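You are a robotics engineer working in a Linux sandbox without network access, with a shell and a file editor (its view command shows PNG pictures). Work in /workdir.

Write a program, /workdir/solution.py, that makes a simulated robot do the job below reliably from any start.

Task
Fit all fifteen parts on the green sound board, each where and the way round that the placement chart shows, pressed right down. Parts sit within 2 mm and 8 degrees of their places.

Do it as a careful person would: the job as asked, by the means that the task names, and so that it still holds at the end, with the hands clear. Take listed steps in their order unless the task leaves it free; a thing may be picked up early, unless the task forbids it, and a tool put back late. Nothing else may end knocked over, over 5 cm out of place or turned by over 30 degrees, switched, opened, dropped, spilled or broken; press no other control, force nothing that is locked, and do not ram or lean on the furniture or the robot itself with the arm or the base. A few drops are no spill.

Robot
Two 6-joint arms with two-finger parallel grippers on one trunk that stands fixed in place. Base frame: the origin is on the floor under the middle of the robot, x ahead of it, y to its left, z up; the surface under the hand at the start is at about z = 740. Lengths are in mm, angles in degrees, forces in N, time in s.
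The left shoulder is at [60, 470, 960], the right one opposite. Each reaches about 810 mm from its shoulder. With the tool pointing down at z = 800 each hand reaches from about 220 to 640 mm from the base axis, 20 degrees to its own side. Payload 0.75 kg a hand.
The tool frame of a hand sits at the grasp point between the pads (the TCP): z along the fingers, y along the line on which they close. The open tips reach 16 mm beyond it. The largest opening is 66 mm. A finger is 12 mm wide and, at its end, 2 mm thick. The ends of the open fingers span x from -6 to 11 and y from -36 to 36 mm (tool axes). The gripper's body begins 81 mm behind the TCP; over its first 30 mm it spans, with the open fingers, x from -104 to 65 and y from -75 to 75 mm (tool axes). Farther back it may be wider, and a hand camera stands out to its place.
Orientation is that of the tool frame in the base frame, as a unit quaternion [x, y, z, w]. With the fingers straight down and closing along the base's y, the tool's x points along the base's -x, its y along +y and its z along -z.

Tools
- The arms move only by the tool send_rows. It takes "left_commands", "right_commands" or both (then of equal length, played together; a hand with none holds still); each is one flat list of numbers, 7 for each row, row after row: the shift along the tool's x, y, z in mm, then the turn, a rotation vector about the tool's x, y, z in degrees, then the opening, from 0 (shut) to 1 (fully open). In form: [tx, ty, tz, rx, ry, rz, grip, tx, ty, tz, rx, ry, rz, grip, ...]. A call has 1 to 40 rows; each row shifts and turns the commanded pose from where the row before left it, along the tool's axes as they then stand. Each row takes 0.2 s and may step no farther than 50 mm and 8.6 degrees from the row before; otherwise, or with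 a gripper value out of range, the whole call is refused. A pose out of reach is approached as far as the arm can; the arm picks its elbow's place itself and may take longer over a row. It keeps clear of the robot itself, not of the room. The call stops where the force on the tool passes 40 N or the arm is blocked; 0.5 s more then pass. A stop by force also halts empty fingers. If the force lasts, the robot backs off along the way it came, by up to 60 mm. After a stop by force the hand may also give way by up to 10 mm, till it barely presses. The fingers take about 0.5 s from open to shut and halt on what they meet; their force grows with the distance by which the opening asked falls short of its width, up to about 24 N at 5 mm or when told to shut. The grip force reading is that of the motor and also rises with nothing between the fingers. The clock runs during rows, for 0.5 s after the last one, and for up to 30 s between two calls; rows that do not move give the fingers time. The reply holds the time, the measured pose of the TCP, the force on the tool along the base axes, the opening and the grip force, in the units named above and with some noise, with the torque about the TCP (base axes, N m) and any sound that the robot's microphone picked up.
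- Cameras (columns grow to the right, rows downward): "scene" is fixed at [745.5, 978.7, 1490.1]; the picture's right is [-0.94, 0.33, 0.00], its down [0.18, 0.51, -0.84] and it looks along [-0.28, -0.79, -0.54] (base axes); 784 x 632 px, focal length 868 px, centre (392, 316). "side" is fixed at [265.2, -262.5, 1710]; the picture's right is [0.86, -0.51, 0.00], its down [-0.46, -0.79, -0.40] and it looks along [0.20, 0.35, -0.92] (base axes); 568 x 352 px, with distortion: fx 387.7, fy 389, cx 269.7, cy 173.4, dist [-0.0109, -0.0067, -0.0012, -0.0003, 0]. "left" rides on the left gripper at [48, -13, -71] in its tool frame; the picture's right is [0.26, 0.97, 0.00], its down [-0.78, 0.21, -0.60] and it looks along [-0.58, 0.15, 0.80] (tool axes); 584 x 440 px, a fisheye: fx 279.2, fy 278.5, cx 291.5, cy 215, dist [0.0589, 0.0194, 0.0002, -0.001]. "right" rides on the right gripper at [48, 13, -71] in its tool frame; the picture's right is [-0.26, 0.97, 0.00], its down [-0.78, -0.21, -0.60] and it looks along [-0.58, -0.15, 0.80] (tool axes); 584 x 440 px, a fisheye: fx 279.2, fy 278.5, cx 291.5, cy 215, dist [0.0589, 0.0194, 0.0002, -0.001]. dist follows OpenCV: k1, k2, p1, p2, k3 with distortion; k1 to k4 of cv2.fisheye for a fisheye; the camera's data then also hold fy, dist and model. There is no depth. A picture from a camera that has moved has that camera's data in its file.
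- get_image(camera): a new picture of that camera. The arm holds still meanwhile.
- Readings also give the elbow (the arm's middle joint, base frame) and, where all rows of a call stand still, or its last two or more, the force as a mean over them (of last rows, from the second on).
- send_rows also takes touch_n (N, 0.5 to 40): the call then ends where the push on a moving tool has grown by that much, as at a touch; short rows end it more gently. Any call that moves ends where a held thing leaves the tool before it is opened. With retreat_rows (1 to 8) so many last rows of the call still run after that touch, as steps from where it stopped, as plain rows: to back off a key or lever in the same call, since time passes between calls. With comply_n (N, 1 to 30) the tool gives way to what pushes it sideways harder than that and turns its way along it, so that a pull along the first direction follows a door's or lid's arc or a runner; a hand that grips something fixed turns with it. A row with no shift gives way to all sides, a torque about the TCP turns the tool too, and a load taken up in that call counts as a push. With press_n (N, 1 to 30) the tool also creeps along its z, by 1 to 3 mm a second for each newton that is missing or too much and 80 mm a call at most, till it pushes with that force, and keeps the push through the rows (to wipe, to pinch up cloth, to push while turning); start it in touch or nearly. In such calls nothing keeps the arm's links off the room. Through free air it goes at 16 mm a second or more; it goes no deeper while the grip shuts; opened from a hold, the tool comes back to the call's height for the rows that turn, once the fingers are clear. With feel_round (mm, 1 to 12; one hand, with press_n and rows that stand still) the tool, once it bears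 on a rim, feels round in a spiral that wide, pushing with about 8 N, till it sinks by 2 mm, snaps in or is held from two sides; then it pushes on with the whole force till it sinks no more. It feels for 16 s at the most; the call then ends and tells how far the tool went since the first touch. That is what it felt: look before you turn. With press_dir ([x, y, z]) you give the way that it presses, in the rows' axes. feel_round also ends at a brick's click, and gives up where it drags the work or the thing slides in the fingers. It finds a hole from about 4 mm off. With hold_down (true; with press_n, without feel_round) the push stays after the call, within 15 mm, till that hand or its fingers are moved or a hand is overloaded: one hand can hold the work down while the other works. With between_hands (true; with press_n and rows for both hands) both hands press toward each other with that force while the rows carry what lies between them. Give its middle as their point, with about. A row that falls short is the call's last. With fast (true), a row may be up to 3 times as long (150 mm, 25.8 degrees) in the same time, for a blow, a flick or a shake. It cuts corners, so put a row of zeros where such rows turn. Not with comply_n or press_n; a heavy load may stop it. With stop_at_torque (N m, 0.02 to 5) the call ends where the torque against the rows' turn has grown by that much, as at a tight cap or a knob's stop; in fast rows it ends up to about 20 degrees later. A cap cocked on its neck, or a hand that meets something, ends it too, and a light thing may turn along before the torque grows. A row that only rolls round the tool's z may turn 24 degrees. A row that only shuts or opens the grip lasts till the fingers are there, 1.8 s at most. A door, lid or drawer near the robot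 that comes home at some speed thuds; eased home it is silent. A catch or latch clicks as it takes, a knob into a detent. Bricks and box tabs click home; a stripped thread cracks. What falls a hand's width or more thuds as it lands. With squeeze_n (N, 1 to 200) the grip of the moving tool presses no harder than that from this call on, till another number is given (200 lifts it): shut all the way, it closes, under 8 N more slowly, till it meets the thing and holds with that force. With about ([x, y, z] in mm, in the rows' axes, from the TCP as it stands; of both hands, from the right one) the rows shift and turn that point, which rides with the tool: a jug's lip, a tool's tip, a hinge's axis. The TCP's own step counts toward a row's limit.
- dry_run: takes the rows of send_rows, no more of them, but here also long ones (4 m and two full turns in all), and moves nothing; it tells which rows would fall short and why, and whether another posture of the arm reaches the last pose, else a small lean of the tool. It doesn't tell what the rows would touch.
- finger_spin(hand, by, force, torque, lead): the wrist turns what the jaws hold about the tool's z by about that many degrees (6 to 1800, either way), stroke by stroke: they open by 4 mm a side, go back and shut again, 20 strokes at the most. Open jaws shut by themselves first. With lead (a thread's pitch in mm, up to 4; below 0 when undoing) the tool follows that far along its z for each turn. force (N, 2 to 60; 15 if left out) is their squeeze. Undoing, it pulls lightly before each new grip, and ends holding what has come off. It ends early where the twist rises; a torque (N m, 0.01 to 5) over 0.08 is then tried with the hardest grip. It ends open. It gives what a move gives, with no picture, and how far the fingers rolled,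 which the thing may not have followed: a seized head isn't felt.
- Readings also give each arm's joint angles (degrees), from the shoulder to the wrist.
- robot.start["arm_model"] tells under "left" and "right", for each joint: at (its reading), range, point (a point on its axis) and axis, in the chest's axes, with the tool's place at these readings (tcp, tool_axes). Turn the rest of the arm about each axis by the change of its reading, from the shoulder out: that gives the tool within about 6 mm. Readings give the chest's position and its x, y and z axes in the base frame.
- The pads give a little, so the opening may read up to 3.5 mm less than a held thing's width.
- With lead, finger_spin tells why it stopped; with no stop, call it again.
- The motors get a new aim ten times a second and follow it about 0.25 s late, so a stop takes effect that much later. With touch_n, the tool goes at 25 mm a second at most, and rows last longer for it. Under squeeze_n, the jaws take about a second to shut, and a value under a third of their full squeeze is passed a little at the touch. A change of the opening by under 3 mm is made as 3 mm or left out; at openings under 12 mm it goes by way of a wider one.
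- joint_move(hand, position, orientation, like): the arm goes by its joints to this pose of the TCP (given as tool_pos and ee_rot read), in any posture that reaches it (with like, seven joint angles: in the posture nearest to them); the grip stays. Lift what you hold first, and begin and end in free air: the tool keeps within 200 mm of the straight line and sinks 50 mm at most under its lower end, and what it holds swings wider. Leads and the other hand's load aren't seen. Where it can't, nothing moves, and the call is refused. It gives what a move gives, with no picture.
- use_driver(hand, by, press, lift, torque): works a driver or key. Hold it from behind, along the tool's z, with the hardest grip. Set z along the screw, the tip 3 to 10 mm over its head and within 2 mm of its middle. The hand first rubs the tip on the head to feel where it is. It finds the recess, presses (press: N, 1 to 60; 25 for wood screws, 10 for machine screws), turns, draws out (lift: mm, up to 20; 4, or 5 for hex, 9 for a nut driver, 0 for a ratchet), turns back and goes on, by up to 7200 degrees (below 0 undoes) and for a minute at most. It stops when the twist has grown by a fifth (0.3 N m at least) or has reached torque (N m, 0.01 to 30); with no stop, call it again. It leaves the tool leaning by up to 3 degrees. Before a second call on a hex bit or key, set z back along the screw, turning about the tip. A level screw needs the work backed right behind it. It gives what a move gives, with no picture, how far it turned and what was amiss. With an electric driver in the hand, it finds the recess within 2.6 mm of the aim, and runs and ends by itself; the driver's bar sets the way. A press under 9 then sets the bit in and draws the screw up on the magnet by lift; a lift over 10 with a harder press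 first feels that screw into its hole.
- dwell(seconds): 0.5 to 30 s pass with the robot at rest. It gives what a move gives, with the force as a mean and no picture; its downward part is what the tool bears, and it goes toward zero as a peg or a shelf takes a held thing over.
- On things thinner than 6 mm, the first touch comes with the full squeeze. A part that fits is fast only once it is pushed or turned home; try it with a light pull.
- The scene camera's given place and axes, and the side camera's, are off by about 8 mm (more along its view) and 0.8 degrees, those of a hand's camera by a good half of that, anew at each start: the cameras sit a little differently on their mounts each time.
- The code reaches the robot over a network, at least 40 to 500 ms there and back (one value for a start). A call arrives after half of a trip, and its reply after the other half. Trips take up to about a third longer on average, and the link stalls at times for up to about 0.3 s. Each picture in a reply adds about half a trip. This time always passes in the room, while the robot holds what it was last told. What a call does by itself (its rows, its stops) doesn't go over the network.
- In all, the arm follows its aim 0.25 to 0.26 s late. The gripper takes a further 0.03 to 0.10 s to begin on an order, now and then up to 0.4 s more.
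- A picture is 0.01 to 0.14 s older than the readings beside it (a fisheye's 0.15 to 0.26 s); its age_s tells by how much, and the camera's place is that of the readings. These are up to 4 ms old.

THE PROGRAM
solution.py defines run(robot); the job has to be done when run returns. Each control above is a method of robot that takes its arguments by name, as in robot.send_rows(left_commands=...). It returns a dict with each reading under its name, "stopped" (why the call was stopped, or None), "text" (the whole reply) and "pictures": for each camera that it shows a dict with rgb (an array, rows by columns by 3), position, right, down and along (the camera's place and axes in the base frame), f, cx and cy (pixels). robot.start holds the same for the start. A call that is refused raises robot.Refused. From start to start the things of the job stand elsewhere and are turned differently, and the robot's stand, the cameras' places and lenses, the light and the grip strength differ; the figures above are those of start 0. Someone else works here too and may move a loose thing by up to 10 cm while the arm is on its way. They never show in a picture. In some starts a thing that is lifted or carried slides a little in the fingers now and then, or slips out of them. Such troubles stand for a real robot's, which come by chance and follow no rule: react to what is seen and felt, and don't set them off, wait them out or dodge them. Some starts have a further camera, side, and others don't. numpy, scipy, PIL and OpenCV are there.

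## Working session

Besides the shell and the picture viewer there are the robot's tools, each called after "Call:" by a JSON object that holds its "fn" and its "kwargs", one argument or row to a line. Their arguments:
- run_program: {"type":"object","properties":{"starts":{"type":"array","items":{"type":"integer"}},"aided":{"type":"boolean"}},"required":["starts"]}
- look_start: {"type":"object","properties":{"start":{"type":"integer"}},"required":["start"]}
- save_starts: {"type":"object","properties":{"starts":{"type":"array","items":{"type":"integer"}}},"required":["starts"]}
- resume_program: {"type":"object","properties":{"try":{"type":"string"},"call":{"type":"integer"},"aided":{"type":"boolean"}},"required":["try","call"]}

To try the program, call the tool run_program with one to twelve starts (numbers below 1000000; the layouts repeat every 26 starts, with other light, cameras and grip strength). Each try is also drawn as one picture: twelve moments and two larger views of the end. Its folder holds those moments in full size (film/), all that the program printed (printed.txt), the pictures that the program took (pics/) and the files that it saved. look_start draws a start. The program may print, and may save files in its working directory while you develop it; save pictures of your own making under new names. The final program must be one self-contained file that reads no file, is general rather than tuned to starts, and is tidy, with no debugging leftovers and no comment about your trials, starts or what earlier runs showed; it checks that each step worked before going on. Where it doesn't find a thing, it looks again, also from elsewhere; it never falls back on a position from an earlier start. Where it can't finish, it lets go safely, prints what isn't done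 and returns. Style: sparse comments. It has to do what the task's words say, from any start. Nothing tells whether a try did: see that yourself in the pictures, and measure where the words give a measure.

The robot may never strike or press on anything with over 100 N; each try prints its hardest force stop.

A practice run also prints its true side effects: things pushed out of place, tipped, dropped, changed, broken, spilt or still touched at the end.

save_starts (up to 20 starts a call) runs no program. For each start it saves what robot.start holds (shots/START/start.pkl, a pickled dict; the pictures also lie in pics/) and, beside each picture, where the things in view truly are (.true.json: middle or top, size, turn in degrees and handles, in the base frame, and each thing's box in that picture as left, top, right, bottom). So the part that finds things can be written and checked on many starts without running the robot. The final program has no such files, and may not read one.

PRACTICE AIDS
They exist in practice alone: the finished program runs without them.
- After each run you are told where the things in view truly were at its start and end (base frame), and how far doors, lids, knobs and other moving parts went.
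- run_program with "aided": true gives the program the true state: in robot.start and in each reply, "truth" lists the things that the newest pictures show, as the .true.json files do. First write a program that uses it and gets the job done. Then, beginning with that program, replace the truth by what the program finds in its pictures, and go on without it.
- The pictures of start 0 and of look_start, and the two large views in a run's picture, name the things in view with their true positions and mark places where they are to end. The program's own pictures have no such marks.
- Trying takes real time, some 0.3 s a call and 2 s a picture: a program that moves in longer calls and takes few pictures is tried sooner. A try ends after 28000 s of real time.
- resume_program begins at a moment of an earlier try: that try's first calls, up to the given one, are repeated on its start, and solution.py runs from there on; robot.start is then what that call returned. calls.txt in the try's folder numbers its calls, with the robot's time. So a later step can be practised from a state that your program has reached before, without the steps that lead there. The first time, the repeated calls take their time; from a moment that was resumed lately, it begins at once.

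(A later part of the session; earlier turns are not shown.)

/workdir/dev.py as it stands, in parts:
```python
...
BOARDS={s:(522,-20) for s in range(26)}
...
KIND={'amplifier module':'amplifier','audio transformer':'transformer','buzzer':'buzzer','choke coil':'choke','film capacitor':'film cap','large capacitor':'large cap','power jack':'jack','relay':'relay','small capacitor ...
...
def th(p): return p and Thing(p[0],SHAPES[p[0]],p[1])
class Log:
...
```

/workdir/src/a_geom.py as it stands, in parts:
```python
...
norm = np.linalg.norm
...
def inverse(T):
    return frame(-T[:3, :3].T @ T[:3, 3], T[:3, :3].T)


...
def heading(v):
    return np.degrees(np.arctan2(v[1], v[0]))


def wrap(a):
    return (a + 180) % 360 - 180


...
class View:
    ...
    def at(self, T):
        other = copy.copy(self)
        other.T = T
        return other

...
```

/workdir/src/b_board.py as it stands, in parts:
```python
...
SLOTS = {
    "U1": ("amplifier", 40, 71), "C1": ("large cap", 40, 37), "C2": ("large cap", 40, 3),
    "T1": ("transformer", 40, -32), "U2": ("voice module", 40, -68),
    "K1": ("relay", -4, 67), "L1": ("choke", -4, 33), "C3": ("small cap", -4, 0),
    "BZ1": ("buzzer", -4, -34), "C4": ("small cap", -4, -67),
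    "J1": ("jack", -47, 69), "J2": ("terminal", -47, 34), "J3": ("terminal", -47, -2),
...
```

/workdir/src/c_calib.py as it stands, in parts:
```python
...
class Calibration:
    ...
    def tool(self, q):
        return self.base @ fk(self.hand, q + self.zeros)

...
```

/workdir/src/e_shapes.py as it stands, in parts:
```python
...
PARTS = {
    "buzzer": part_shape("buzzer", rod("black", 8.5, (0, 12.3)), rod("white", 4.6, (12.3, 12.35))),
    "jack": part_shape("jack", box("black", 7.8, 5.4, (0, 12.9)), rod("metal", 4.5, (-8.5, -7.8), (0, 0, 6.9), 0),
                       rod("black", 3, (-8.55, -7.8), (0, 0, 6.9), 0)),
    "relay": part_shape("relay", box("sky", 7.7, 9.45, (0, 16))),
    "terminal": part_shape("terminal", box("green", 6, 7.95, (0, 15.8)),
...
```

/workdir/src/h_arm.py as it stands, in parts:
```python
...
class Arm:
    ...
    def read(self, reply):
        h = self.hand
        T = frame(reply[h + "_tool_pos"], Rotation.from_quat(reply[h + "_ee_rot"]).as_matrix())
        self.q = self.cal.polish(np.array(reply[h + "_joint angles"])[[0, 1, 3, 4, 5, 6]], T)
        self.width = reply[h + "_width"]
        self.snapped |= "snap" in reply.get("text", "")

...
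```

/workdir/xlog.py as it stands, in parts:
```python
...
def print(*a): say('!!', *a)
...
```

```bash
cd /workdir && export OMP_NUM_THREADS=1 && cat > t_end.py <<'EOF'
exec(open('/workdir/dev.py').read())
for run in sys.argv[1:]:
    G=Log(run);b=np.r_[BOARDS[G.start%26],754.];last={}
    for n in sorted(G.V)[-14:]:
        for t in G.V[n]['truth']:
            if t['name'] in KIND:
                c=np.array(t['centre'])-b;k=KIND[t['name']]
                nm=min((n_ for n_ in SLOTS if SLOTS[n_][0]==k),key=lambda n_:norm(c[:2]-SLOTS[n_][1:]))
                last[nm]=(c-np.r_[SLOTS[nm][1:],0]-PARTS[k].middle,t)
    print(run,' '.join(f"{nm}({d[0]:.1f},{d[1]:.1f},{d[2]:.1f} t{t['tilt']:.0f} y{t['yaw']:.0f})" for nm,(d,t) in sorted(last.items())))
print(t)
EOF
python t_end.py 033_start{35,36,38,44,46,32,28}
```

```text
033_start35 BZ1(-11.0,2.0,5.3 t90 y21) C1(0.0,-1.0,-0.4 t1 y-90) C2(0.0,0.0,-0.4 t1 y-90) C3(0.0,-1.0,0.0 t6 y-90) C4(0.0,0.0,0.0 t1 y-90) C5(0.0,0.0,-0.5 t0 y90) J1(-0.6,0.0,0.0 t0 y-90) J2(0.0,-1.0,0.4 t4 y-90) J3(0.0,0.0,-0.6 t1 y-90) K1(0.0,0.0,-0.5 t1 y90) L1(0.0,0.0,0.0 t2 y-90) T1(0.0,0.0,0.6 t1 y90) U1(0.0,-1.0,0.6 t3 y-90) U2(0.0,0.0,0.1 t1 y-90) VR1(0.0,0.0,-0.4 t1 y90)
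033_start36 BZ1(0.0,0.0,-0.7 t1 y90) C1(0.0,2.0,0.6 t5 y-90) C2(0.0,-1.0,0.6 t4 y-90) C3(0.0,-1.0,0.0 t0 y-90) C4(0.0,0.0,0.0 t1 y-90) C5(0.0,0.0,-0.5 t0 y90) J1(-0.6,0.0,0.0 t1 y-90) J2(0.0,0.0,-0.6 t1 y-90) J3(0.0,-1.0,-0.6 t1 y-90) K1(0.0,1.0,-0.5 t0 y90) L1(0.0,0.0,0.0 t2 y-90) T1(0.0,0.0,-0.4 t1 y90) U1(0.0,1.0,-0.4 t1 y-90) U2(0.0,0.0,0.1 t0 y-90) VR1(0.0,0.0,-0.4 t0 y90)
033_start38 BZ1(0.0,1.0,2.3 t9 y90) C1(-2.0,5.0,1.6 t18 y-91) C2(0.0,-1.0,0.6 t3 y-90) C3(0.0,-1.0,0.0 t1 y-90) C4(0.0,-1.0,0.0 t1 y-90) C5(0.0,-1.0,-0.5 t2 y90) J1(-0.6,0.0,0.0 t0 y-90) J2(0.0,-1.0,-0.6 t1 y-90) J3(0.0,0.0,-0.6 t1 y-90) K1(0.0,1.0,-0.5 t1 y90) L1(0.0,1.0,0.0 t7 y90) T1(0.0,0.0,-0.4 t2 y90) U1(55.0,-41.0,-16.4 t108 y140) U2(0.0,0.0,0.1 t0 y-90) VR1(0.0,0.0,-0.4 t0 y90)
033_start44 BZ1(0.0,0.0,-0.7 t1 y90) C1(0.0,-1.0,0.6 t5 y-90) C2(0.0,0.0,-0.4 t0 y-90) C3(0.0,0.0,0.0 t0 y-90) C4(0.0,0.0,0.0 t0 y-90) C5(0.0,0.0,-0.5 t1 y90) J1(-0.6,0.0,0.0 t0 y-90) J2(0.0,0.0,-0.6 t1 y-90) J3(0.0,0.0,-0.6 t1 y-90) K1(0.0,1.0,-0.5 t0 y90) L1(0.0,0.0,0.0 t0 y-90) T1(0.0,0.0,0.6 t2 y90) U1(0.0,1.0,-0.4 t1 y-90) U2(0.0,0.0,0.1 t0 y-90) VR1(0.0,0.0,-0.4 t0 y90)
033_start46 BZ1(0.0,-1.0,-0.7 t1 y-90) C1(0.0,-1.0,-0.4 t1 y-90) C2(0.0,-1.0,-0.4 t1 y-90) C3(0.0,0.0,0.0 t1 y-90) C4(0.0,-1.0,0.0 t6 y-90) C5(0.0,-1.0,-0.5 t1 y90) J1(-0.6,0.0,0.0 t0 y-90) J2(0.0,0.0,-0.6 t2 y-90) J3(0.0,0.0,-0.6 t1 y-90) K1(0.0,0.0,-0.5 t1 y90) L1(0.0,-1.0,0.0 t5 y-90) T1(0.0,-1.0,0.6 t2 y90) U1(0.0,-1.0,0.6 t3 y-90) U2(0.0,0.0,0.1 t2 y-90) VR1(0.0,0.0,0.6 t0 y90)
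033_start32 BZ1(0.0,-1.0,-0.7 t1 y-90) C1(0.0,0.0,-0.4 t0 y-90) C2(0.0,-1.0,-0.4 t1 y-90) C3(0.0,0.0,0.0 t0 y-90) C4(0.0,-1.0,0.0 t7 y-90) C5(0.0,-1.0,-0.5 t1 y90) J1(-0.6,0.0,0.0 t0 y-90) J2(0.0,1.0,-0.6 t1 y-90) J3(0.0,-1.0,-0.6 t1 y-90) K1(0.0,-1.0,-0.5 t0 y90) L1(0.0,0.0,0.0 t1 y-90) T1(0.0,-1.0,0.6 t4 y90) U1(0.0,-1.0,-0.4 t1 y-90) U2(-1.0,0.0,0.1 t2 y-90) VR1(0.0,-1.0,-0.4 t2 y90)
033_start28 BZ1(0.0,0.0,0.3 t2 y-90) C1(-261.0,56.0,-16.4 t90 y-39) C2(-260.0,-187.0,-16.4 t90 y-30) C3(121.0,86.0,-15.0 t90 y62) C5(-140.0,54.0,-14.5 t90 y81) J1(-153.6,-89.0,-11.9 t90 y-138) J2(92.0,300.0,-12.6 t90 y68) K1(-135.0,169.0,-10.5 t90 y-83) L1(103.0,-332.0,-12.0 t90 y157) T1(0.0,-1.0,-0.4 t2 y90) U1(-137.9,-205.0,-17.4 t105 y31) U2(77.0,-130.0,-1.9 t0 y-90) VR1(39.0,344.0,-14.4 t94 y25)
{'name': 'white parts tray', 'centre': [573.0, -193.0, 746.0], 'size': [100.0, 180.0, 12.0], 'yaw': -90.0, 'tilt': 0, 'foot_top_z': [740.0, 752.0]}
```

```bash
cd /workdir && export OMP_NUM_THREADS=1 && cat > t_push.py <<'EOF'
exec(open('/workdir/dev.py').read())
rows=[]
for run in sys.argv[1:]:
    G=Log(run);b=np.r_[BOARDS[G.start%26],754.]
    for e in G.E:
        if e['what']=='step': st=e
        if e['what']=='atlas': at=e;used=False
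        if e['what']=='lower': lo=e
        if e['what']=='push' and not used:
            used=True;d=G.V[at['n']];h=st['hand']
            if not d['held'][h]: continue
            held=th(d['held'][h]);k=held.kind
            truly=G.board@at['after'];part=held.at(inverse(G.board)@truly@inverse(d['T'])@d['tools'][h]@held.T)
            ts=[t for t in d['truth'] if KIND.get(t['name'])==k]
            if not ts: continue
            t=min(ts,key=lambda t:norm(np.array(t['centre'])-b-part.centre));err=np.array(t['centre'])-b-part.centre
            if norm(err)>8: continue
            out=np.array(e['out']).reshape(-1,3);tool=d['tools'][h]
            rows.append(dict(run=run,n=e['n'],name=st['name'],hand=h,err=err,tilt=t['tilt'],yaw=wrap(2*(t['yaw']+90))/2,myaw=wrap(2*heading(part.T[:3,0]))/2,mt=part.T[:2,2]*57.3,snap=e['snapped'],steps=len(out)+1,out=out,miss=lo['miss'],az=heading(tool[:3,2]),lean=np.degrees(np.arccos(-tool[2,2]))))
pickle.dump(rows,open('/tmp/rows.pkl','wb'))
for r in rows:
    if not r['snap'] or r['steps']>6: print(r['run'][-2:],r['n'],r['name'],r['hand'][0],f"az{r['az']:.0f} L{r['lean']:.0f}",'err',r['err'].round(1),'miss',r['miss'][:2].round(1),f"tilt {r['tilt']} yaw {r['yaw']:.0f}/{r['myaw']:.0f}",'S' if r['snap'] else '-',r['steps'],' '.join(f'{-o:.1f}' for o in r['out'][[0,-1],2]))
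for nm,sel in (('good',lambda r:r['snap'] and r['steps']<=6),('slow',lambda r:r['snap'] and r['steps']>6),('no',lambda r:not r['snap'])):
  for h in 'lr':
    R=[r for r in rows if sel(r) and r['hand'][0]==h]
    if R: A=np.array([np.r_[r['err'],r['miss'][:2],r['tilt'],r['yaw'],r['yaw']-r['myaw']] for r in R]);print(nm,h,len(R),A.mean(0).round(2),A.std(0).round(2))
EOF
python t_push.py 033_start{35,36,38,44,46,32,28} | sed 's/\[ */[/g; s/  */ /g'
```

```text
35 286 BZ1 r az-13 L45 err [-0.1 0.1 -0.4] miss [0.4 -0.2] tilt 2 yaw 0/-0 - 11 0.6 10.6
35 516 T1 r az-0 L36 err [0.2 0.2 -2. ] miss [1.3 1.3] tilt 1 yaw 0/-0 - 11 -1.3 4.1
35 682 U1 r az-1 L51 err [0.3 -0.4 -1. ] miss [-0.2 1.6] tilt 1 yaw -2/-0 - 5 0.2 0.1
35 697 U1 r az0 L52 err [0.7 0.2 -0.5] miss [0.4 -0.1] tilt 1 yaw -1/0 - 5 -0.8 -0.7
35 710 U1 r az-0 L52 err [0.5 -0. -1.2] miss [-0.4 -0.6] tilt 3 yaw -1/-0 - 5 -0.4 -0.4
35 743 U1 r az-2 L55 err [-0.1 0.2 -1. ] miss [-0.1 0.1] tilt 1 yaw -2/0 - 9 0.2 1.0
35 759 U1 r az-2 L55 err [0.2 -0.1 -0.9] miss [-0.5 1.3] tilt 0 yaw -1/0 - 5 -0.4 -0.5
35 776 U1 r az-2 L56 err [0.7 0.4 -0.7] miss [0.4 -0.3] tilt 1 yaw -2/0 - 5 -0.2 -0.4
35 811 U1 r az-2 L53 err [0.6 -0.5 -1. ] miss [-0. 1.8] tilt 1 yaw -2/-0 S 8 0.9 5.0
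35 1041 C3 r az71 L43 err [0.7 -0.1 -0.3] miss [0.4 0.2] tilt 2 yaw 6/0 - 9 -0.1 1.7
35 1061 C3 r az71 L43 err [0.3 0.3 0.1] miss [1.4 0.2] tilt 2 yaw 4/0 - 9 0.6 2.0
35 1082 C3 r az71 L43 err [0.8 0.4 0.7] miss [-0. -0.3] tilt 1 yaw 3/0 S 11 -0.3 7.9
35 1176 C4 r az-15 L44 err [0.7 0.7 -1.1] miss [-0. 1.1] tilt 1 yaw 0/0 - 5 -0.8 -0.8
35 1191 C4 r az-14 L45 err [0.2 0.3 -1.5] miss [0.6 0.2] tilt 2 yaw 0/-0 - 5 -0.7 -1.2
35 1206 C4 r az-14 L44 err [0.1 0.4 -1.6] miss [0. -0.6] tilt 6 yaw 1/0 - 5 -0.8 -0.6
35 1321 J2 r az2 L38 err [-0.5 0.9 -1.5] miss [1.1 1.6] tilt 1 yaw 0/-0 S 8 -1.2 4.3
35 1485 C5 r az1 L46 err [0. -0.7 -0.7] miss [0.6 -0.7] tilt 1 yaw 1/1 - 9 -0.7 0.6
36 406 C1 l az-68 L45 err [0.8 -2.4 0.6] miss [0.3 1.5] tilt 1 yaw -11/0 - 9 0.8 1.3
36 424 C1 l az-68 L46 err [0.2 -2.3 1. ] miss [-1.8 0.4] tilt 2 yaw -11/0 - 9 1.0 1.4
36 443 C1 l az-68 L45 err [1. -2.5 0.2] miss [0.1 1. ] tilt 1 yaw -11/-0 - 9 1.0 1.5
36 475 C1 l az-54 L45 err [0.5 0.2 -0.4] miss [1.2 -1. ] tilt 1 yaw 3/0 - 9 -0.3 1.1
36 502 C1 l az-54 L45 err [0.6 -0.7 -3.4] miss [1.4 -1.7] tilt 3 yaw 2/-0 S 9 -2.7 4.5
36 588 C2 r az62 L45 err [-0.1 0.9 -1.3] miss [1.2 1.1] tilt 1 yaw 1/0 S 8 -0.6 3.5
36 704 U1 l az-88 L44 err [-0.6 -0.1 -1.7] miss [0.2 -0.7] tilt 1 yaw 1/0 S 8 0.2 2.8
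36 740 L1 r az83 L52 err [0. 2. -0.4] miss [-0.5 0.1] tilt 0 yaw 7/-0 - 5 -0.4 -0.2
36 754 L1 r az83 L52 err [-0.1 1.9 -0.7] miss [0.1 -0.2] tilt 1 yaw 7/-0 - 5 -0.3 -0.0
36 778 L1 r az83 L52 err [0.5 2. -0.8] miss [0.2 0.3] tilt 0 yaw 6/-0 S 9 -0.1 8.2
36 915 C3 r az102 L44 err [-0.3 -0.4 -1.8] miss [1.1 0.3] tilt 1 yaw 1/0 S 8 0.5 2.7
36 1093 C4 r az-38 L38 err [0.4 -0. 0.6] miss [0.2 0.6] tilt 1 yaw -5/0 - 9 0.1 0.9
36 1110 C4 r az-38 L39 err [-0.2 0.5 0.3] miss [-0.1 0. ] tilt 0 yaw -4/0 S 8 0.2 2.5
36 1301 J1 r az91 L44 err [-0.1 0.6 -1. ] miss [1.7 -0.5] tilt 2 yaw 0/0 S 8 0.7 2.1
36 1456 C5 r az1 L39 err [0.8 1.2 -0.8] miss [1.2 -0.3] tilt 0 yaw 0/-0 - 5 -0.4 -0.3
36 1471 C5 r az1 L39 err [0.2 0.5 -0.5] miss [-0.6 0.9] tilt 4 yaw 0/-0 - 5 -0.3 -0.1
36 1485 C5 r az2 L39 err [-0.1 1.4 -0.4] miss [-0.3 -0.6] tilt 3 yaw 0/-0 - 5 -0.3 -0.1
38 190 BZ1 l az-83 L38 err [-0.1 -0.3 0.5] miss [-0.3 -0.7] tilt 1 yaw 1/0 - 11 0.2 5.9
38 359 C1 l az-62 L44 err [0.2 0.5 -0.6] miss [0.3 0.3] tilt 1 yaw -2/-0 - 11 -0.7 7.2
38 517 C2 r az59 L38 err [-0.4 0.6 -0.7] miss [-0.1 0.2] tilt 1 yaw 1/0 S 7 0.3 2.2
38 632 L1 l az-89 L39 err [-0.2 -0.4 0. ] miss [0.7 -0.9] tilt 2 yaw -2/0 S 10 0.7 9.6
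38 895 J2 r az86 L38 err [-0.8 0.6 -0.1] miss [1.1 0.8] tilt 1 yaw 0/0 - 5 0.2 0.2
38 1049 J3 r az86 L39 err [-0.5 0.7 -1. ] miss [0.8 0.9] tilt 2 yaw 0/-0 - 5 -0.6 -0.5
38 1063 J3 r az85 L40 err [-0.2 0.9 -1.1] miss [-0.3 0.5] tilt 3 yaw 0/-0 - 5 -0.3 -0.2
38 1146 C5 r az-3 L46 err [1.2 -0.4 -1.7] miss [0.7 1.3] tilt 2 yaw -1/-0 - 5 -1.3 -1.2
38 1228 VR1 r az-4 L47 err [0.2 1.2 -1.1] miss [-0.6 0.6] tilt 1 yaw 0/0 - 5 -0.3 -0.4
38 1245 VR1 r az-4 L47 err [0.3 0.6 -0.6] miss [-0.1 0.3] tilt 1 yaw 0/-0 - 9 -0.8 1.0
38 1263 VR1 r az-4 L47 err [-0.1 1.3 0.1] miss [-0.2 -0.1] tilt 7 yaw 0/0 S 8 0.6 2.0
44 460 T1 r az1 L47 err [0.1 0.3 -0.7] miss [-0.2 1.3] tilt 2 yaw -1/-0 S 8 -0.3 3.0
44 835 U2 r az89 L38 err [-0.4 0.5 -0.2] miss [-0.7 0.6] tilt 1 yaw 0/0 S 7 0.4 2.3
44 1203 J2 r az88 L40 err [-0.5 0.6 -1. ] miss [-0.2 0.5] tilt 2 yaw 0/0 - 5 -0.6 -0.6
46 243 T1 r az2 L37 err [0.2 0.5 -1.4] miss [0.5 1.1] tilt 2 yaw 0/0 - 5 -1.0 -0.8
46 257 T1 r az2 L37 err [-0.2 0.1 -0.7] miss [-0.2 -0.2] tilt 2 yaw 0/0 - 5 -0.9 -0.6
46 283 T1 r az2 L37 err [0. 0.7 -1. ] miss [0.7 -0.7] tilt 3 yaw 0/0 S 10 -0.0 5.5
46 397 C1 r az80 L36 err [-0.6 0.4 -0.8] miss [1.1 1. ] tilt 1 yaw -2/0 - 9 0.5 0.4
46 685 U1 r az-2 L51 err [-0.4 0.3 -0.4] miss [0.7 1. ] tilt 1 yaw -2/0 S 8 0.2 1.1
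46 768 C2 r az101 L37 err [-1. 0.3 -0.1] miss [0.8 0.3] tilt 1 yaw -4/0 - 9 -1.2 0.1
46 795 C2 r az101 L37 err [-1.2 0.2 -0.6] miss [0.2 1.7] tilt 1 yaw -4/0 - 9 -0.5 0.8
46 821 C2 r az101 L37 err [-0.7 -0.2 -1. ] miss [1.8 -1.2] tilt 1 yaw -4/-0 - 9 -0.7 -0.3
46 959 L1 r az76 L36 err [-0.8 0.3 -0.3] miss [1.4 1.2] tilt 4 yaw -4/0 - 9 -0.7 0.5
46 979 L1 r az75 L37 err [-1. 0.4 -0.1] miss [0.4 0.6] tilt 3 yaw -4/-0 - 11 -0.8 3.0
46 998 L1 r az75 L36 err [-0.7 0.6 0.1] miss [-0.9 0.5] tilt 3 yaw -4/-0 - 9 0.4 0.5
46 1019 L1 r az73 L39 err [0. 0.6 0.4] miss [-0.2 0.1] tilt 4 yaw -3/-0 - 5 0.1 0.1
46 1040 L1 r az73 L39 err [-0.3 1. 0.5] miss [0.4 -0.2] tilt 3 yaw -3/-0 - 9 -0.5 0.2
46 1060 L1 r az73 L39 err [-0.1 0.9 -0.1] miss [0.3 -0.3] tilt 3 yaw -3/-0 S 9 -0.4 3.8
46 1171 C3 r az105 L36 err [-0.2 0.2 -1.5] miss [2.2 -1.3] tilt 2 yaw -3/-0 - 5 -0.9 -1.0
46 1229 BZ1 r az83 L37 err [-0.3 0.4 0.7] miss [0.5 0.1] tilt 0 yaw -2/0 S 7 0.3 6.4
46 1328 C4 r az87 L46 err [0.4 -0. 0.4] miss [-0.1 -0.1] tilt 1 yaw -13/-0 - 11 0.1 6.6
46 1594 C5 r az1 L44 err [0.1 0.7 -1.2] miss [-0.2 1.9] tilt 1 yaw 0/0 - 5 -0.5 -0.4
46 1612 C5 r az1 L44 err [1. 0.2 -0.9] miss [0.6 0.4] tilt 2 yaw 0/0 - 5 -0.6 -0.5
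32 314 T1 r az-0 L39 err [0.7 -0.1 -1.4] miss [1.2 1.5] tilt 3 yaw 0/-0 S 10 -1.6 5.0
32 974 L1 r az81 L38 err [-0.6 0.4 -1. ] miss [1.7 -0.5] tilt 2 yaw 1/0 S 7 -0.7 3.3
32 1267 C4 r az36 L44 err [0.4 -0.2 -0.4] miss [0.3 1.6] tilt 1 yaw -3/-0 - 11 -0.3 8.0
28 263 BZ1 r az33 L39 err [-0.4 -0.5 0.3] miss [1.2 1.3] tilt 0 yaw -1/0 - 11 1.2 9.1
28 350 T1 r az-2 L43 err [-0. 0.4 -2.1] miss [0.7 -0.1] tilt 3 yaw -1/0 - 9 0.1 1.2
28 379 T1 r az-1 L44 err [0.4 1. -2.6] miss [3.9 -1.7] tilt 4 yaw -1/0 - 9 -2.0 -0.2
28 400 T1 r az-1 L44 err [0.1 0.9 -2.5] miss [1.3 0.3] tilt 9 yaw -1/-0 - 5 -1.8 -2.0
good l 5 [-0.22 -0.06 -0.67 -0.05 -0.25 1. -0.2 -0.14] [0.48 0.22 0.52 0.27 0.35 0.63 0.4 0.27]
good r 58 [0.05 0.41 -0.72 0.26 0.43 1.31 -0.33 -0.29] [0.52 0.45 0.83 0.53 0.66 0.72 0.7 0.72]
slow l 3 [-0.09 -0.39 -1.71 0.75 -1.12 2. 0.33 0.22] [0.5 0.27 1.39 0.49 0.43 0.82 1.7 1.78]
slow r 18 [-0.05 0.54 -0.6 0.5 0.42 1.67 -0.06 -0.08] [0.41 0.56 0.71 0.69 0.76 1.6 2.2 2.24]
no l 6 [0.44 -1.15 0.23 -0.04 0.25 1.17 -5.17 -5.26] [0.37 1.27 0.56 0.91 0.89 0.37 6.01 5.92]
no r 47 [0.02 0.42 -0.77 0.45 0.35 1.98 -0.94 -0.95] [0.52 0.55 0.73 0.86 0.8 1.62 3.13 3.12]
```

```bash
cd /workdir && sed -n 60,228p src/a_geom.py; cat src/c_calib.py
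```

```text
    return frame(T[:3, 3] + d, T[:3, :3])


def nudged(T, x):
    """T shifted by x[:3] and turned about its own origin by x[3:], in the outer frame's axes."""
    return frame(T[:3, 3] + x[:3], turn(x[3:]) @ T[:3, :3])


def gap(A, B):
    return np.r_[A[:3, 3] - B[:3, 3], turn_of(A[:3, :3] @ B[:3, :3].T)]


def heading(v):
    return np.degrees(np.arctan2(v[1], v[0]))


def wrap(a):
    return (a + 180) % 360 - 180


def leaning(azimuth, lean, camera_up=False):
    """Tool axes that point down and lean toward the azimuth, the camera beneath or on top."""
    return rz(azimuth) @ ry(180 - lean) @ rz(180 * camera_up)


# ---------------------------------------------------------------- kinematics

UPPER_ARM = np.array([59.55, 0, 300])
FOREARM, HAND = 300.0, 199.7
LOW = np.array([-170, -100, 26, -150, 6, -173.0])
HIGH = np.array([170, 69, 150, 150, 120, 173.0])


def shoulder(hand):
    return np.array([60, -470 * SIDE[hand], 960.0])


def chain(hand, q):
    """Tool frame, and a point and the axis of each joint."""
    s = SIDE[hand]
    R1 = rz(s * q[0])
    R2 = R1 @ ry(q[1])
    R3 = R1 @ ry(q[1] + q[2])
    R4 = R3 @ rz(s * q[3])
    R5 = R4 @ ry(q[4])
    base = shoulder(hand)
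    elbow = base + R2 @ UPPER_ARM
    wrist = elbow + R3[:, 2] * FOREARM
    T = frame(wrist + R5[:, 2] * HAND, R5 @ rz(s * q[5]))
    points = np.array([base, base, elbow, wrist, wrist, wrist])
    axes = np.array([s * Z, R1[:, 1], R1[:, 1], s * R3[:, 2], R4[:, 1], s * R5[:, 2]])
    return T, points, axes


def fk(hand, q):
    return chain(hand, q)[0]


def ik(hand, T):
    """Joint angles for one frame or a stack of them, elbow up and wrist bent down; NaN when too far."""
    s = SIDE[hand]
    w = T[..., :3, 3] - T[..., :3, 2] * HAND - shoulder(hand)
    upper, offset = norm(UPPER_ARM), np.arctan2(UPPER_ARM[0], UPPER_ARM[2])
    c = ((w * w).sum(-1) - upper ** 2 - FOREARM ** 2) / (2 * upper * FOREARM)
    bend = np.arccos(np.clip(c, -1, 1))
    q1, q3 = np.arctan2(w[..., 1], w[..., 0]), bend + offset
    q2 = np.arctan2(np.hypot(w[..., 0], w[..., 1]), w[..., 2]) - offset
    q2 = q2 - np.arctan2(FOREARM * np.sin(bend), upper + FOREARM * np.cos(bend))
    forearm = Rotation.from_euler("ZY", np.stack([q1, q2 + q3], -1)).as_matrix()
    M = forearm.swapaxes(-1, -2) @ T[..., :3, :3]
    q = [s * q1, q2, q3, s * np.arctan2(M[..., 1, 2], M[..., 0, 2]), np.arccos(np.clip(M[..., 2, 2], -1, 1)),
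         s * np.arctan2(M[..., 2, 1], -M[..., 2, 0])]
    return np.where((abs(c) < 1)[..., None], np.degrees(np.stack(q, -1)), np.nan)


def leeway(q):
    """Degrees left to the nearest joint limit; negative when out of reach."""
    return np.nan_to_num(np.minimum(q - LOW, HIGH - q).min(-1), nan=-99)


def jacobian(hand, q):
    """Tool shift and turn per degree of each joint."""
    T, points, axes = chain(hand, q)
    return np.vstack([np.radians(np.cross(axes, T[:3, 3] - points)).T, axes.T])


# ---------------------------------------------------------------- cameras

def blur(image, sigma):
    return cv2.GaussianBlur(image, (0, 0), sigma, borderType=cv2.BORDER_REPLICATE)


def disc(radius):
    return cv2.getStructuringElement(cv2.MORPH_ELLIPSE, (2 * radius + 1,) * 2)


class View:
    """A picture with the lens and the frame (right, down, along) of its camera."""

    def __init__(self, d):
        u, _, v = np.linalg.svd(np.array([d["right"], d["down"], d["along"]], float).T)
        self.T = frame(d["position"], u @ v)
        self.f = np.array([d["f"], d.get("fy", d["f"])], float)
        self.c = np.array([d["cx"], d["cy"]], float)
        self.k = np.array(d.get("dist", [0] * 5), float)
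        self.fisheye = d.get("model") == "fisheye"
        self.rgb, self.slack, self.drift = np.asarray(d["rgb"]), .6, np.zeros((3, 3))
        self.free = np.pad(np.ones(np.subtract(self.rgb.shape[:2], 8), np.uint8), 4)

    def gains(self):
        """What gives the mat its usual colour."""
        c = self.rgb[::4, ::4].reshape(-1, 3).astype(np.float32)
        r, g, b = c.T
        mat = c[(g > 35) & (g > 1.6 * r) & (b > .72 * g) & (b < 1.05 * g)]
        return (MAT / np.median(mat, 0) if len(mat) > 200 else np.ones(3)).astype(np.float32)

    def ridges(self):
        """How much thin bright things, such as pins, stand out."""
        light = np.log(blur((self.rgb * self.gains).mean(2), .7) + 15)
        return cv2.dilate(cv2.morphologyEx(light, cv2.MORPH_TOPHAT, disc(4)), disc(1))

    def at(self, T):
        other = copy.copy(self)
        other.T = T
        return other

    def project(self, points):
        c = (np.asarray(points, float) - self.T[:3, 3]) @ self.T[:3, :3]
        k = self.k
        if self.fisheye:
            r = np.hypot(c[..., 0], c[..., 1]) + 1e-9
            t = np.arctan2(r, c[..., 2])
            t2 = np.minimum(t * t, 2.5)
            g = t * (1 + t2 * (k[0] + t2 * (k[1] + t2 * (k[2] + t2 * k[3])))) / r
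        else:
            z = np.maximum(c[..., 2], 1e-3)
            r2 = np.minimum((c[..., 0] ** 2 + c[..., 1] ** 2) / z ** 2, 1.5)
            g = (1 + r2 * (k[0] + r2 * k[1])) / z
        return c[..., :2] * g[..., None] * self.f + self.c

    def rays(self, pixels):
        xy = (np.asarray(pixels, float) - self.c) / self.f
        r = norm(xy, axis=-1, keepdims=True) + 1e-9
        t, k = r, self.k
        for _ in range(8):
            t2 = t * t
            t = r / (1 + t2 * (k[0] + t2 * (k[1] + self.fisheye * t2 * (k[2] + t2 * k[3]))))
        t = t if self.fisheye else np.arctan(t)
        return np.concatenate([xy / r * np.sin(t), np.cos(t)], -1) @ self.T[:3, :3].T

    def on_level(self, pixels, z):
        d = self.rays(pixels)
        return self.T[:3, 3] + d * ((z - self.T[2, 3]) / d[..., 2:])

    def sees(self, point, radius):
        """The share of a level square round the point that is in clear view."""
        return self.sample(grid(-radius, radius, -radius, radius, radius / 3) + point, self.free).mean()

    def sample(self, points, image=None):
        uv = self.project(points).astype(np.float32)
        return cv2.remap(self.rgb if image is None else image, uv[..., 0], uv[..., 1], cv2.INTER_LINEAR)


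def grid(x0, x1, y0, y1, step, z=0.0):
    """Points of a level plane, indexed [x, y]."""
    xs, ys = np.meshgrid(np.arange(x0, x1 + step / 2, step), np.arange(y0, y1 + step / 2, step), indexing="ij")
    return np.stack([xs, ys, np.full_like(xs, z, dtype=float)], -1)


# ---------------------------------------------------------------- where an arm truly is

def nominal_mount(hand):
    s = SIDE[hand]
    u, _, v = np.linalg.svd(np.array([[-s * .2562, .9666, 0], [-.7757, -s * .2056, -.5967],
                                      [-.5767, -s * .1528, .8025]]).T)
    return frame([48, 12.75 * s, -71], u @ v)


class Calibration:
    """Errors of an arm's base, joint zeros and camera mount, fitted to sightings of the board."""

    SPREAD = np.array([15, 15, 3, .5, .5, 3] + [.1, 1, 1, 3, 3, 3] + [4, 4, 4, .3, .3, .3])

    def __init__(self, hand):
        self.hand, self.sightings = hand, []
        self.set(np.zeros(18))

    def set(self, x):
        self.x, self.zeros = x, x[6:12]
        at = frame(shoulder(self.hand))
        self.base = nudged(at, x[:6]) @ inverse(at)
        self.mount = nudged(nominal_mount(self.hand), x[12:])

    def tool(self, q):
        return self.base @ fk(self.hand, q + self.zeros)

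    def joints(self, T):
        return wrap(ik(self.hand, inverse(self.base) @ T) - self.zeros)

    def leeway(self, q):
        return np.minimum(leeway(q), leeway(q + self.zeros * np.eye(6)[4]))

    def polish(self, q0, T):
        """Joint angles near the coarse readings q0 that give the finer pose reading T."""
        q, noise = q0.copy(), np.repeat([.1, .05], 3)
        for _ in range(2):
            J = np.vstack([jacobian(self.hand, q) / noise[:, None], np.eye(6) / .2])
            q = q + np.linalg.lstsq(J, np.r_[gap(T, fk(self.hand, q)) / noise, (q0 - q) / .2], rcond=None)[0]
        return q

    def misses(self, board):
        return np.array([gap(self.tool(q) @ self.mount @ inverse(seen), board) for q, seen in self.sightings])

    def fit(self, board):
        def misfit(x):
            self.set(x)
            return np.r_[(self.misses(board) / np.repeat([.25, .07], 3)).ravel(), x / self.SPREAD]
        while True:
            self.set(least_squares(misfit, self.x, method="lm", x_scale=self.SPREAD, xtol=1e-4, ftol=1e-5).x)
            off = norm(self.misses(board) / np.repeat([1, .3], 3), axis=1)
            if off.max() < 1.5 or len(off) < 4:
                return
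            self.sightings.pop(off.argmax())
```

```bash
cd /workdir && cat src/j_look.py
```

```text
# ---------------------------------------------------------------- looking and moving among the things

STANCES = np.array([leaning(a, lean, up) for a in range(0, 360, 15) for lean in range(0, 71, 10) for up in (0, 1)])


def body_points(arm, q):
    """Points on the gripper, the forearm and what is held."""
    T, joints, _ = chain(arm.hand, q + arm.cal.zeros)
    points = (Space.POINTS + arm.opening * Space.SPREAD)[::3]
    points = np.vstack([points, arm.held.hull[::4]]) if arm.held else points
    forearm = np.linspace(joints[2], joints[3], 8)[:, None] + 30 * SLABS
    return apply(arm.cal.base, np.vstack([apply(T, points), *forearm]))


def steepness(sights):
    return -np.arccos(-sights[:, 2]) * 1.5


def novelty(sights, views, target):
    """How much each line of sight adds to those of the views."""
    earlier = np.array([(target - v.T[:3, 3]) / norm(target - v.T[:3, 3]) for v in views])
    apart = np.arccos(np.clip(sights @ earlier.T, -1, 1)).min(1)
    return 2 * np.minimum(apart, .95) - 4 * np.maximum(sights[:, 2] + .6, 0)


class Bench:
    """The arms, and what is known of the things on the table."""

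    def __init__(self, robot):
        self.arms = [Arm(robot, hand) for hand in SIDE]
        self.fixtures, self.loose, self.unknown, self.seated = [], [], [], {}
        self.clutter, self.surveys = relief([]) + 60, 0
        self.board = self.atlas = None
        self.fixed_views = [View(d) for name, d in robot.start["pictures"].items() if name not in SIDE]

    def things(self, without=None):
        return [t for t in self.fixtures + self.loose + list(self.seated.values()) if t is not without]

    def space(self, without=None, besides=()):
        return Space(np.maximum(self.clutter, relief(self.things(without) + self.unknown + list(besides))))

    def other(self, arm):
        return self.arms[arm is self.arms[0]]

    def missing(self):
        wanted = collections.Counter(kind for name, (kind, _, _) in SLOTS.items() if name not in self.seated)
        return wanted - collections.Counter(part.kind for part in self.loose)

    def travel(self, arm, q, alone=True):
        """Go to these joint angles, with the shoulder raised on the way as far as the things and the other arm ask."""
        other = self.other(arm)
        if alone and not other.parked:
            self.travel(other, other.REST, False)
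        if leeway(q) < -2:
            raise Setback(f"out of the {arm.hand} arm's reach")
        space, others, ways = self.space(), cKDTree(body_points(other, other.q)), []
        for lift in (0, 4, 8, 14, 22, 32, 45):
            path = [arm.q - lift * np.eye(6)[1], q - lift * np.eye(6)[1], q][2 * (lift == 0):]
            samples = np.vstack([np.linspace(a, b, int(abs(b - a).max() / 4) + 2) for a, b in zip([arm.q] + path, path)])
            points = np.array([body_points(arm, k) for k in samples])
            room = np.minimum(space.over(points, 8), others.query(points, distance_upper_bound=99)[0] - 15).min(1)
            gone, left = (norm(points - points[i], axis=-1).max(1) for i in (0, -1))
            lack = (np.minimum(np.minimum(room[0] + .2 * gone, room[-1] + .2 * left) - 4, 40) - room).max()
            ways.append((lack, path, room.min() > min(room[0], room[-1], 10) - 6))
            if lack <= 0:
                break
        _, path, safe = min(ways, key=lambda way: way[0])
        if not safe:
            raise Setback(f"no clear way for the {arm.hand} arm")
        arm.follow(path, 36 if arm.held else 48, 4)

    def vantages(self, arm, target, distances):
        """Joint angles from which the hand's camera sees the target, with the lines of sight and the distances."""
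        mount = arm.cal.mount
        sights = np.tile(STANCES @ mount[:3, :3] @ [0, -.25, .968], (len(distances), 1))
        distances = np.repeat(distances, len(STANCES))
        poses = np.tile([frame(target - R @ mount[:3, 3], R) for R in STANCES], (len(distances) // len(STANCES), 1, 1))
        poses[:, :3, 3] -= sights * distances[:, None]
        q = arm.cal.joints(poses)
        good = (arm.cal.leeway(q) > 5) & (q[:, 2] > 35) & (q[:, 4] + arm.cal.zeros[4] > 15) & (sights[:, 2] < -.4)
        good[good] = self.space().room(poses[good], WIDEST, 14) > 16
        return q[good], sights[good], distances[good]

    def look_from(self, arm, q):
        arm.opening = WIDEST
        self.travel(arm, q)
        return arm.look()

    def look_at(self, target, distance, merit):
        """A picture of the target from about that distance, along a line of sight of high merit."""
        options = []
        for arm in self.arms:
            q, sights, far = self.vantages(arm, target, distance * np.array([1, 1.2, 1.5, 2]))
            if len(q):
                ways, back = np.unique(sights.round(1), axis=0, return_inverse=True)
                value = merit(ways / norm(ways, axis=1, keepdims=True))[back.ravel()] - 1.5 * np.log(far)
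                value -= abs(q - arm.q).max(1) / 350 + .4 * arm.parked
                options.append((value.max(), arm, q[value.argmax()]))
        if not options:
            raise Setback("a place could not be looked at")
        return self.look_from(*max(options, key=lambda option: option[0])[1:])

    def calibrate(self, arm, board, first):
        """Fit the arm's errors to sightings of the board from varied postures; the board's frame and the sightings."""
        q, sights, far = self.vantages(arm, board[:3, 3], np.arange(140, 340, 20))
        q = q[np.argsort(far / -sights[:, 2])]
        chosen, views = [], []
        for group in (q[abs(q[:, 5]) < 90], q[abs(q[:, 5]) >= 90]):
            near = group[:max(len(group) // 3, 12)]
            picks = list(near[:1])
            while 0 < len(picks) < 4:
                picks.append(near[np.min([norm((near - p) * [2, 1, 1, 1, 2, 1], axis=1) for p in picks], 0).argmax()])
            chosen += sorted(picks, key=lambda p: p[5])
        for number, q in enumerate(chosen + list(q[1:25:4])):
            if number >= len(chosen) and len(arm.cal.sightings) >= 7:
                break
            view = self.look_from(arm, q)
            found = find_holes(view.at(inverse(board) @ view.T))
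            if found:
                if first and not views:
                    board = frame(np.r_[(view.T @ inverse(found[0].T))[:2, 3], BOARD_TOP], board[:3, :3])
                views.append(found[0])
                arm.cal.sightings.append((arm.q, found[0].T))
                arm.cal.fit(board)
        return board, views

    def find_board(self):
        for arm in self.arms:
            self.travel(arm, arm.REST, False)
        views = self.fixed_views
        for _ in range(3):
            board = max(map(spot_board, views), key=lambda guess: guess[0])[1]
            if board is not None:
                self.clutter = relief([]) + 60 + 200 * (grid(*AREA, 1)[..., 0] > board[0, 3] + 125).astype(np.float32)
                seen = []
                for arm in sorted(self.arms, key=lambda arm: norm(shoulder(arm.hand) - board[:3, 3])):
                    arm.cal = Calibration(arm.hand)
                    board, sightings = self.calibrate(arm, board, not seen)
                    seen += sightings
                if min(len(arm.cal.sightings) for arm in self.arms) >= 4:
                    self.board, self.atlas = board, Atlas(seen)
                    self.fixtures = [Thing("holder", HOLDER, board)]
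                    return
            views = [self.look_at(np.array([500, y, TABLE]), 350, steepness) for y in (-250, 0, 250)]
        raise Setback("the sound board was not found")

    def inspect(self, place, kinds):
        """Look at the place from close by and several sides; the part that lies there, or None."""
        levels, beside_edge = footing(place, relief(self.fixtures))
        target, things = np.r_[place[:2], np.mean(levels) + 8], self.things()
        views = [self.look_at(target, 125, steepness)]
        for _ in range(2):
            views.append(self.look_at(target, 125, lambda sights: novelty(sights, views, target)))
        fits = rough_fits(place, levels, beside_edge, views, things, kinds)
        if abs(fits[0][1].centre - place)[:2].max() > 10:
            fits = rough_fits(fits[0][1].centre, levels, beside_edge, views, things, kinds)
        if fits[0][0] <= 0:
            return None
        candidates = [thing for score, thing in fits[:5] if score > .7 * fits[0][0]]
        while True:
            part, _, lead, rival = recognise(candidates, beside_edge, views, things)
            if lead > 600 or len(views) == 5 or part.kind == rival.kind and part.kind in ROUND & EITHER_WAY:
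                break
            candidates = [part, rival]
            views.append(self.look_at(part.centre, 125, lambda sights: 2 * telling(part, rival, sights)
                                      + .5 * novelty(sights, views, target)))
        patches = [facing(view, part, things, 5) for view in views]
        part = slide(levelled(part, levels), patches)
        matches = [match(patch, part) for patch in patches]
        if max(matches) > 1.5 and matches[-1] > -1:
            self.loose.append(part)
            return part
        return None

    def survey(self):
        """Look over the table, keep the parts that still lie where they did, and search for the others."""
        rng = np.random.default_rng(self.surveys)
        way = np.r_[rng.normal(size=2) * .4 * (self.surveys > 0), -1]
        targets = [(-170, -320), (110, -320), (110, -110), (-170, -110), (-170, 110), (110, 110), (110, 320), (-170, 320)]
        views = [self.look_at(np.r_[self.board[:2, 3] + target + rng.normal(size=2) * 25 * (self.surveys > 0), TABLE],
                              280, lambda sights: 3 * sights @ way / norm(way)) for target in targets]
        self.surveys += 1
        self.fixtures[1:] = find_pads(views)
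        self.loose = [part for part in self.loose if sum(match(facing(view, part, self.things(part)), part)
                                                         for view in nearest(views, part.centre, 15)[:2]) > 1]
        self.clutter, spots = odd_places(views, self.things())
        self.unknown = [Thing("unknown", LUMP, frame(place)) for mass, place in spots if mass > .45]
        empty = []
        for mass, place in red_spot(views, self.things()) * self.missing()["voice module"] + spots:
            if not self.missing() or len(empty) == 6:
                break
            if (any(norm((place - t.centre)[:2]) < 16 for t in self.loose + list(self.seated.values()))
                    or any(norm(place - other) < 28 for other in empty)):
                continue
            near = nearest(views, place, 20)[:3]
            if not near or mass < .5 and rough_fits(place, *footing(place, relief(self.fixtures)), near, self.things(),
                                                    self.missing())[0][0] < 50:
                continue
            try:
                if not self.inspect(place, {SLOTS[name][0] for name in SLOTS if name not in self.seated}):
                    empty.append(place)
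            except Setback as setback:
                print(setback)
        self.unknown = [t for t in self.unknown if all(norm((t.centre - p.centre)[:2]) > 22 for p in self.loose)]
```

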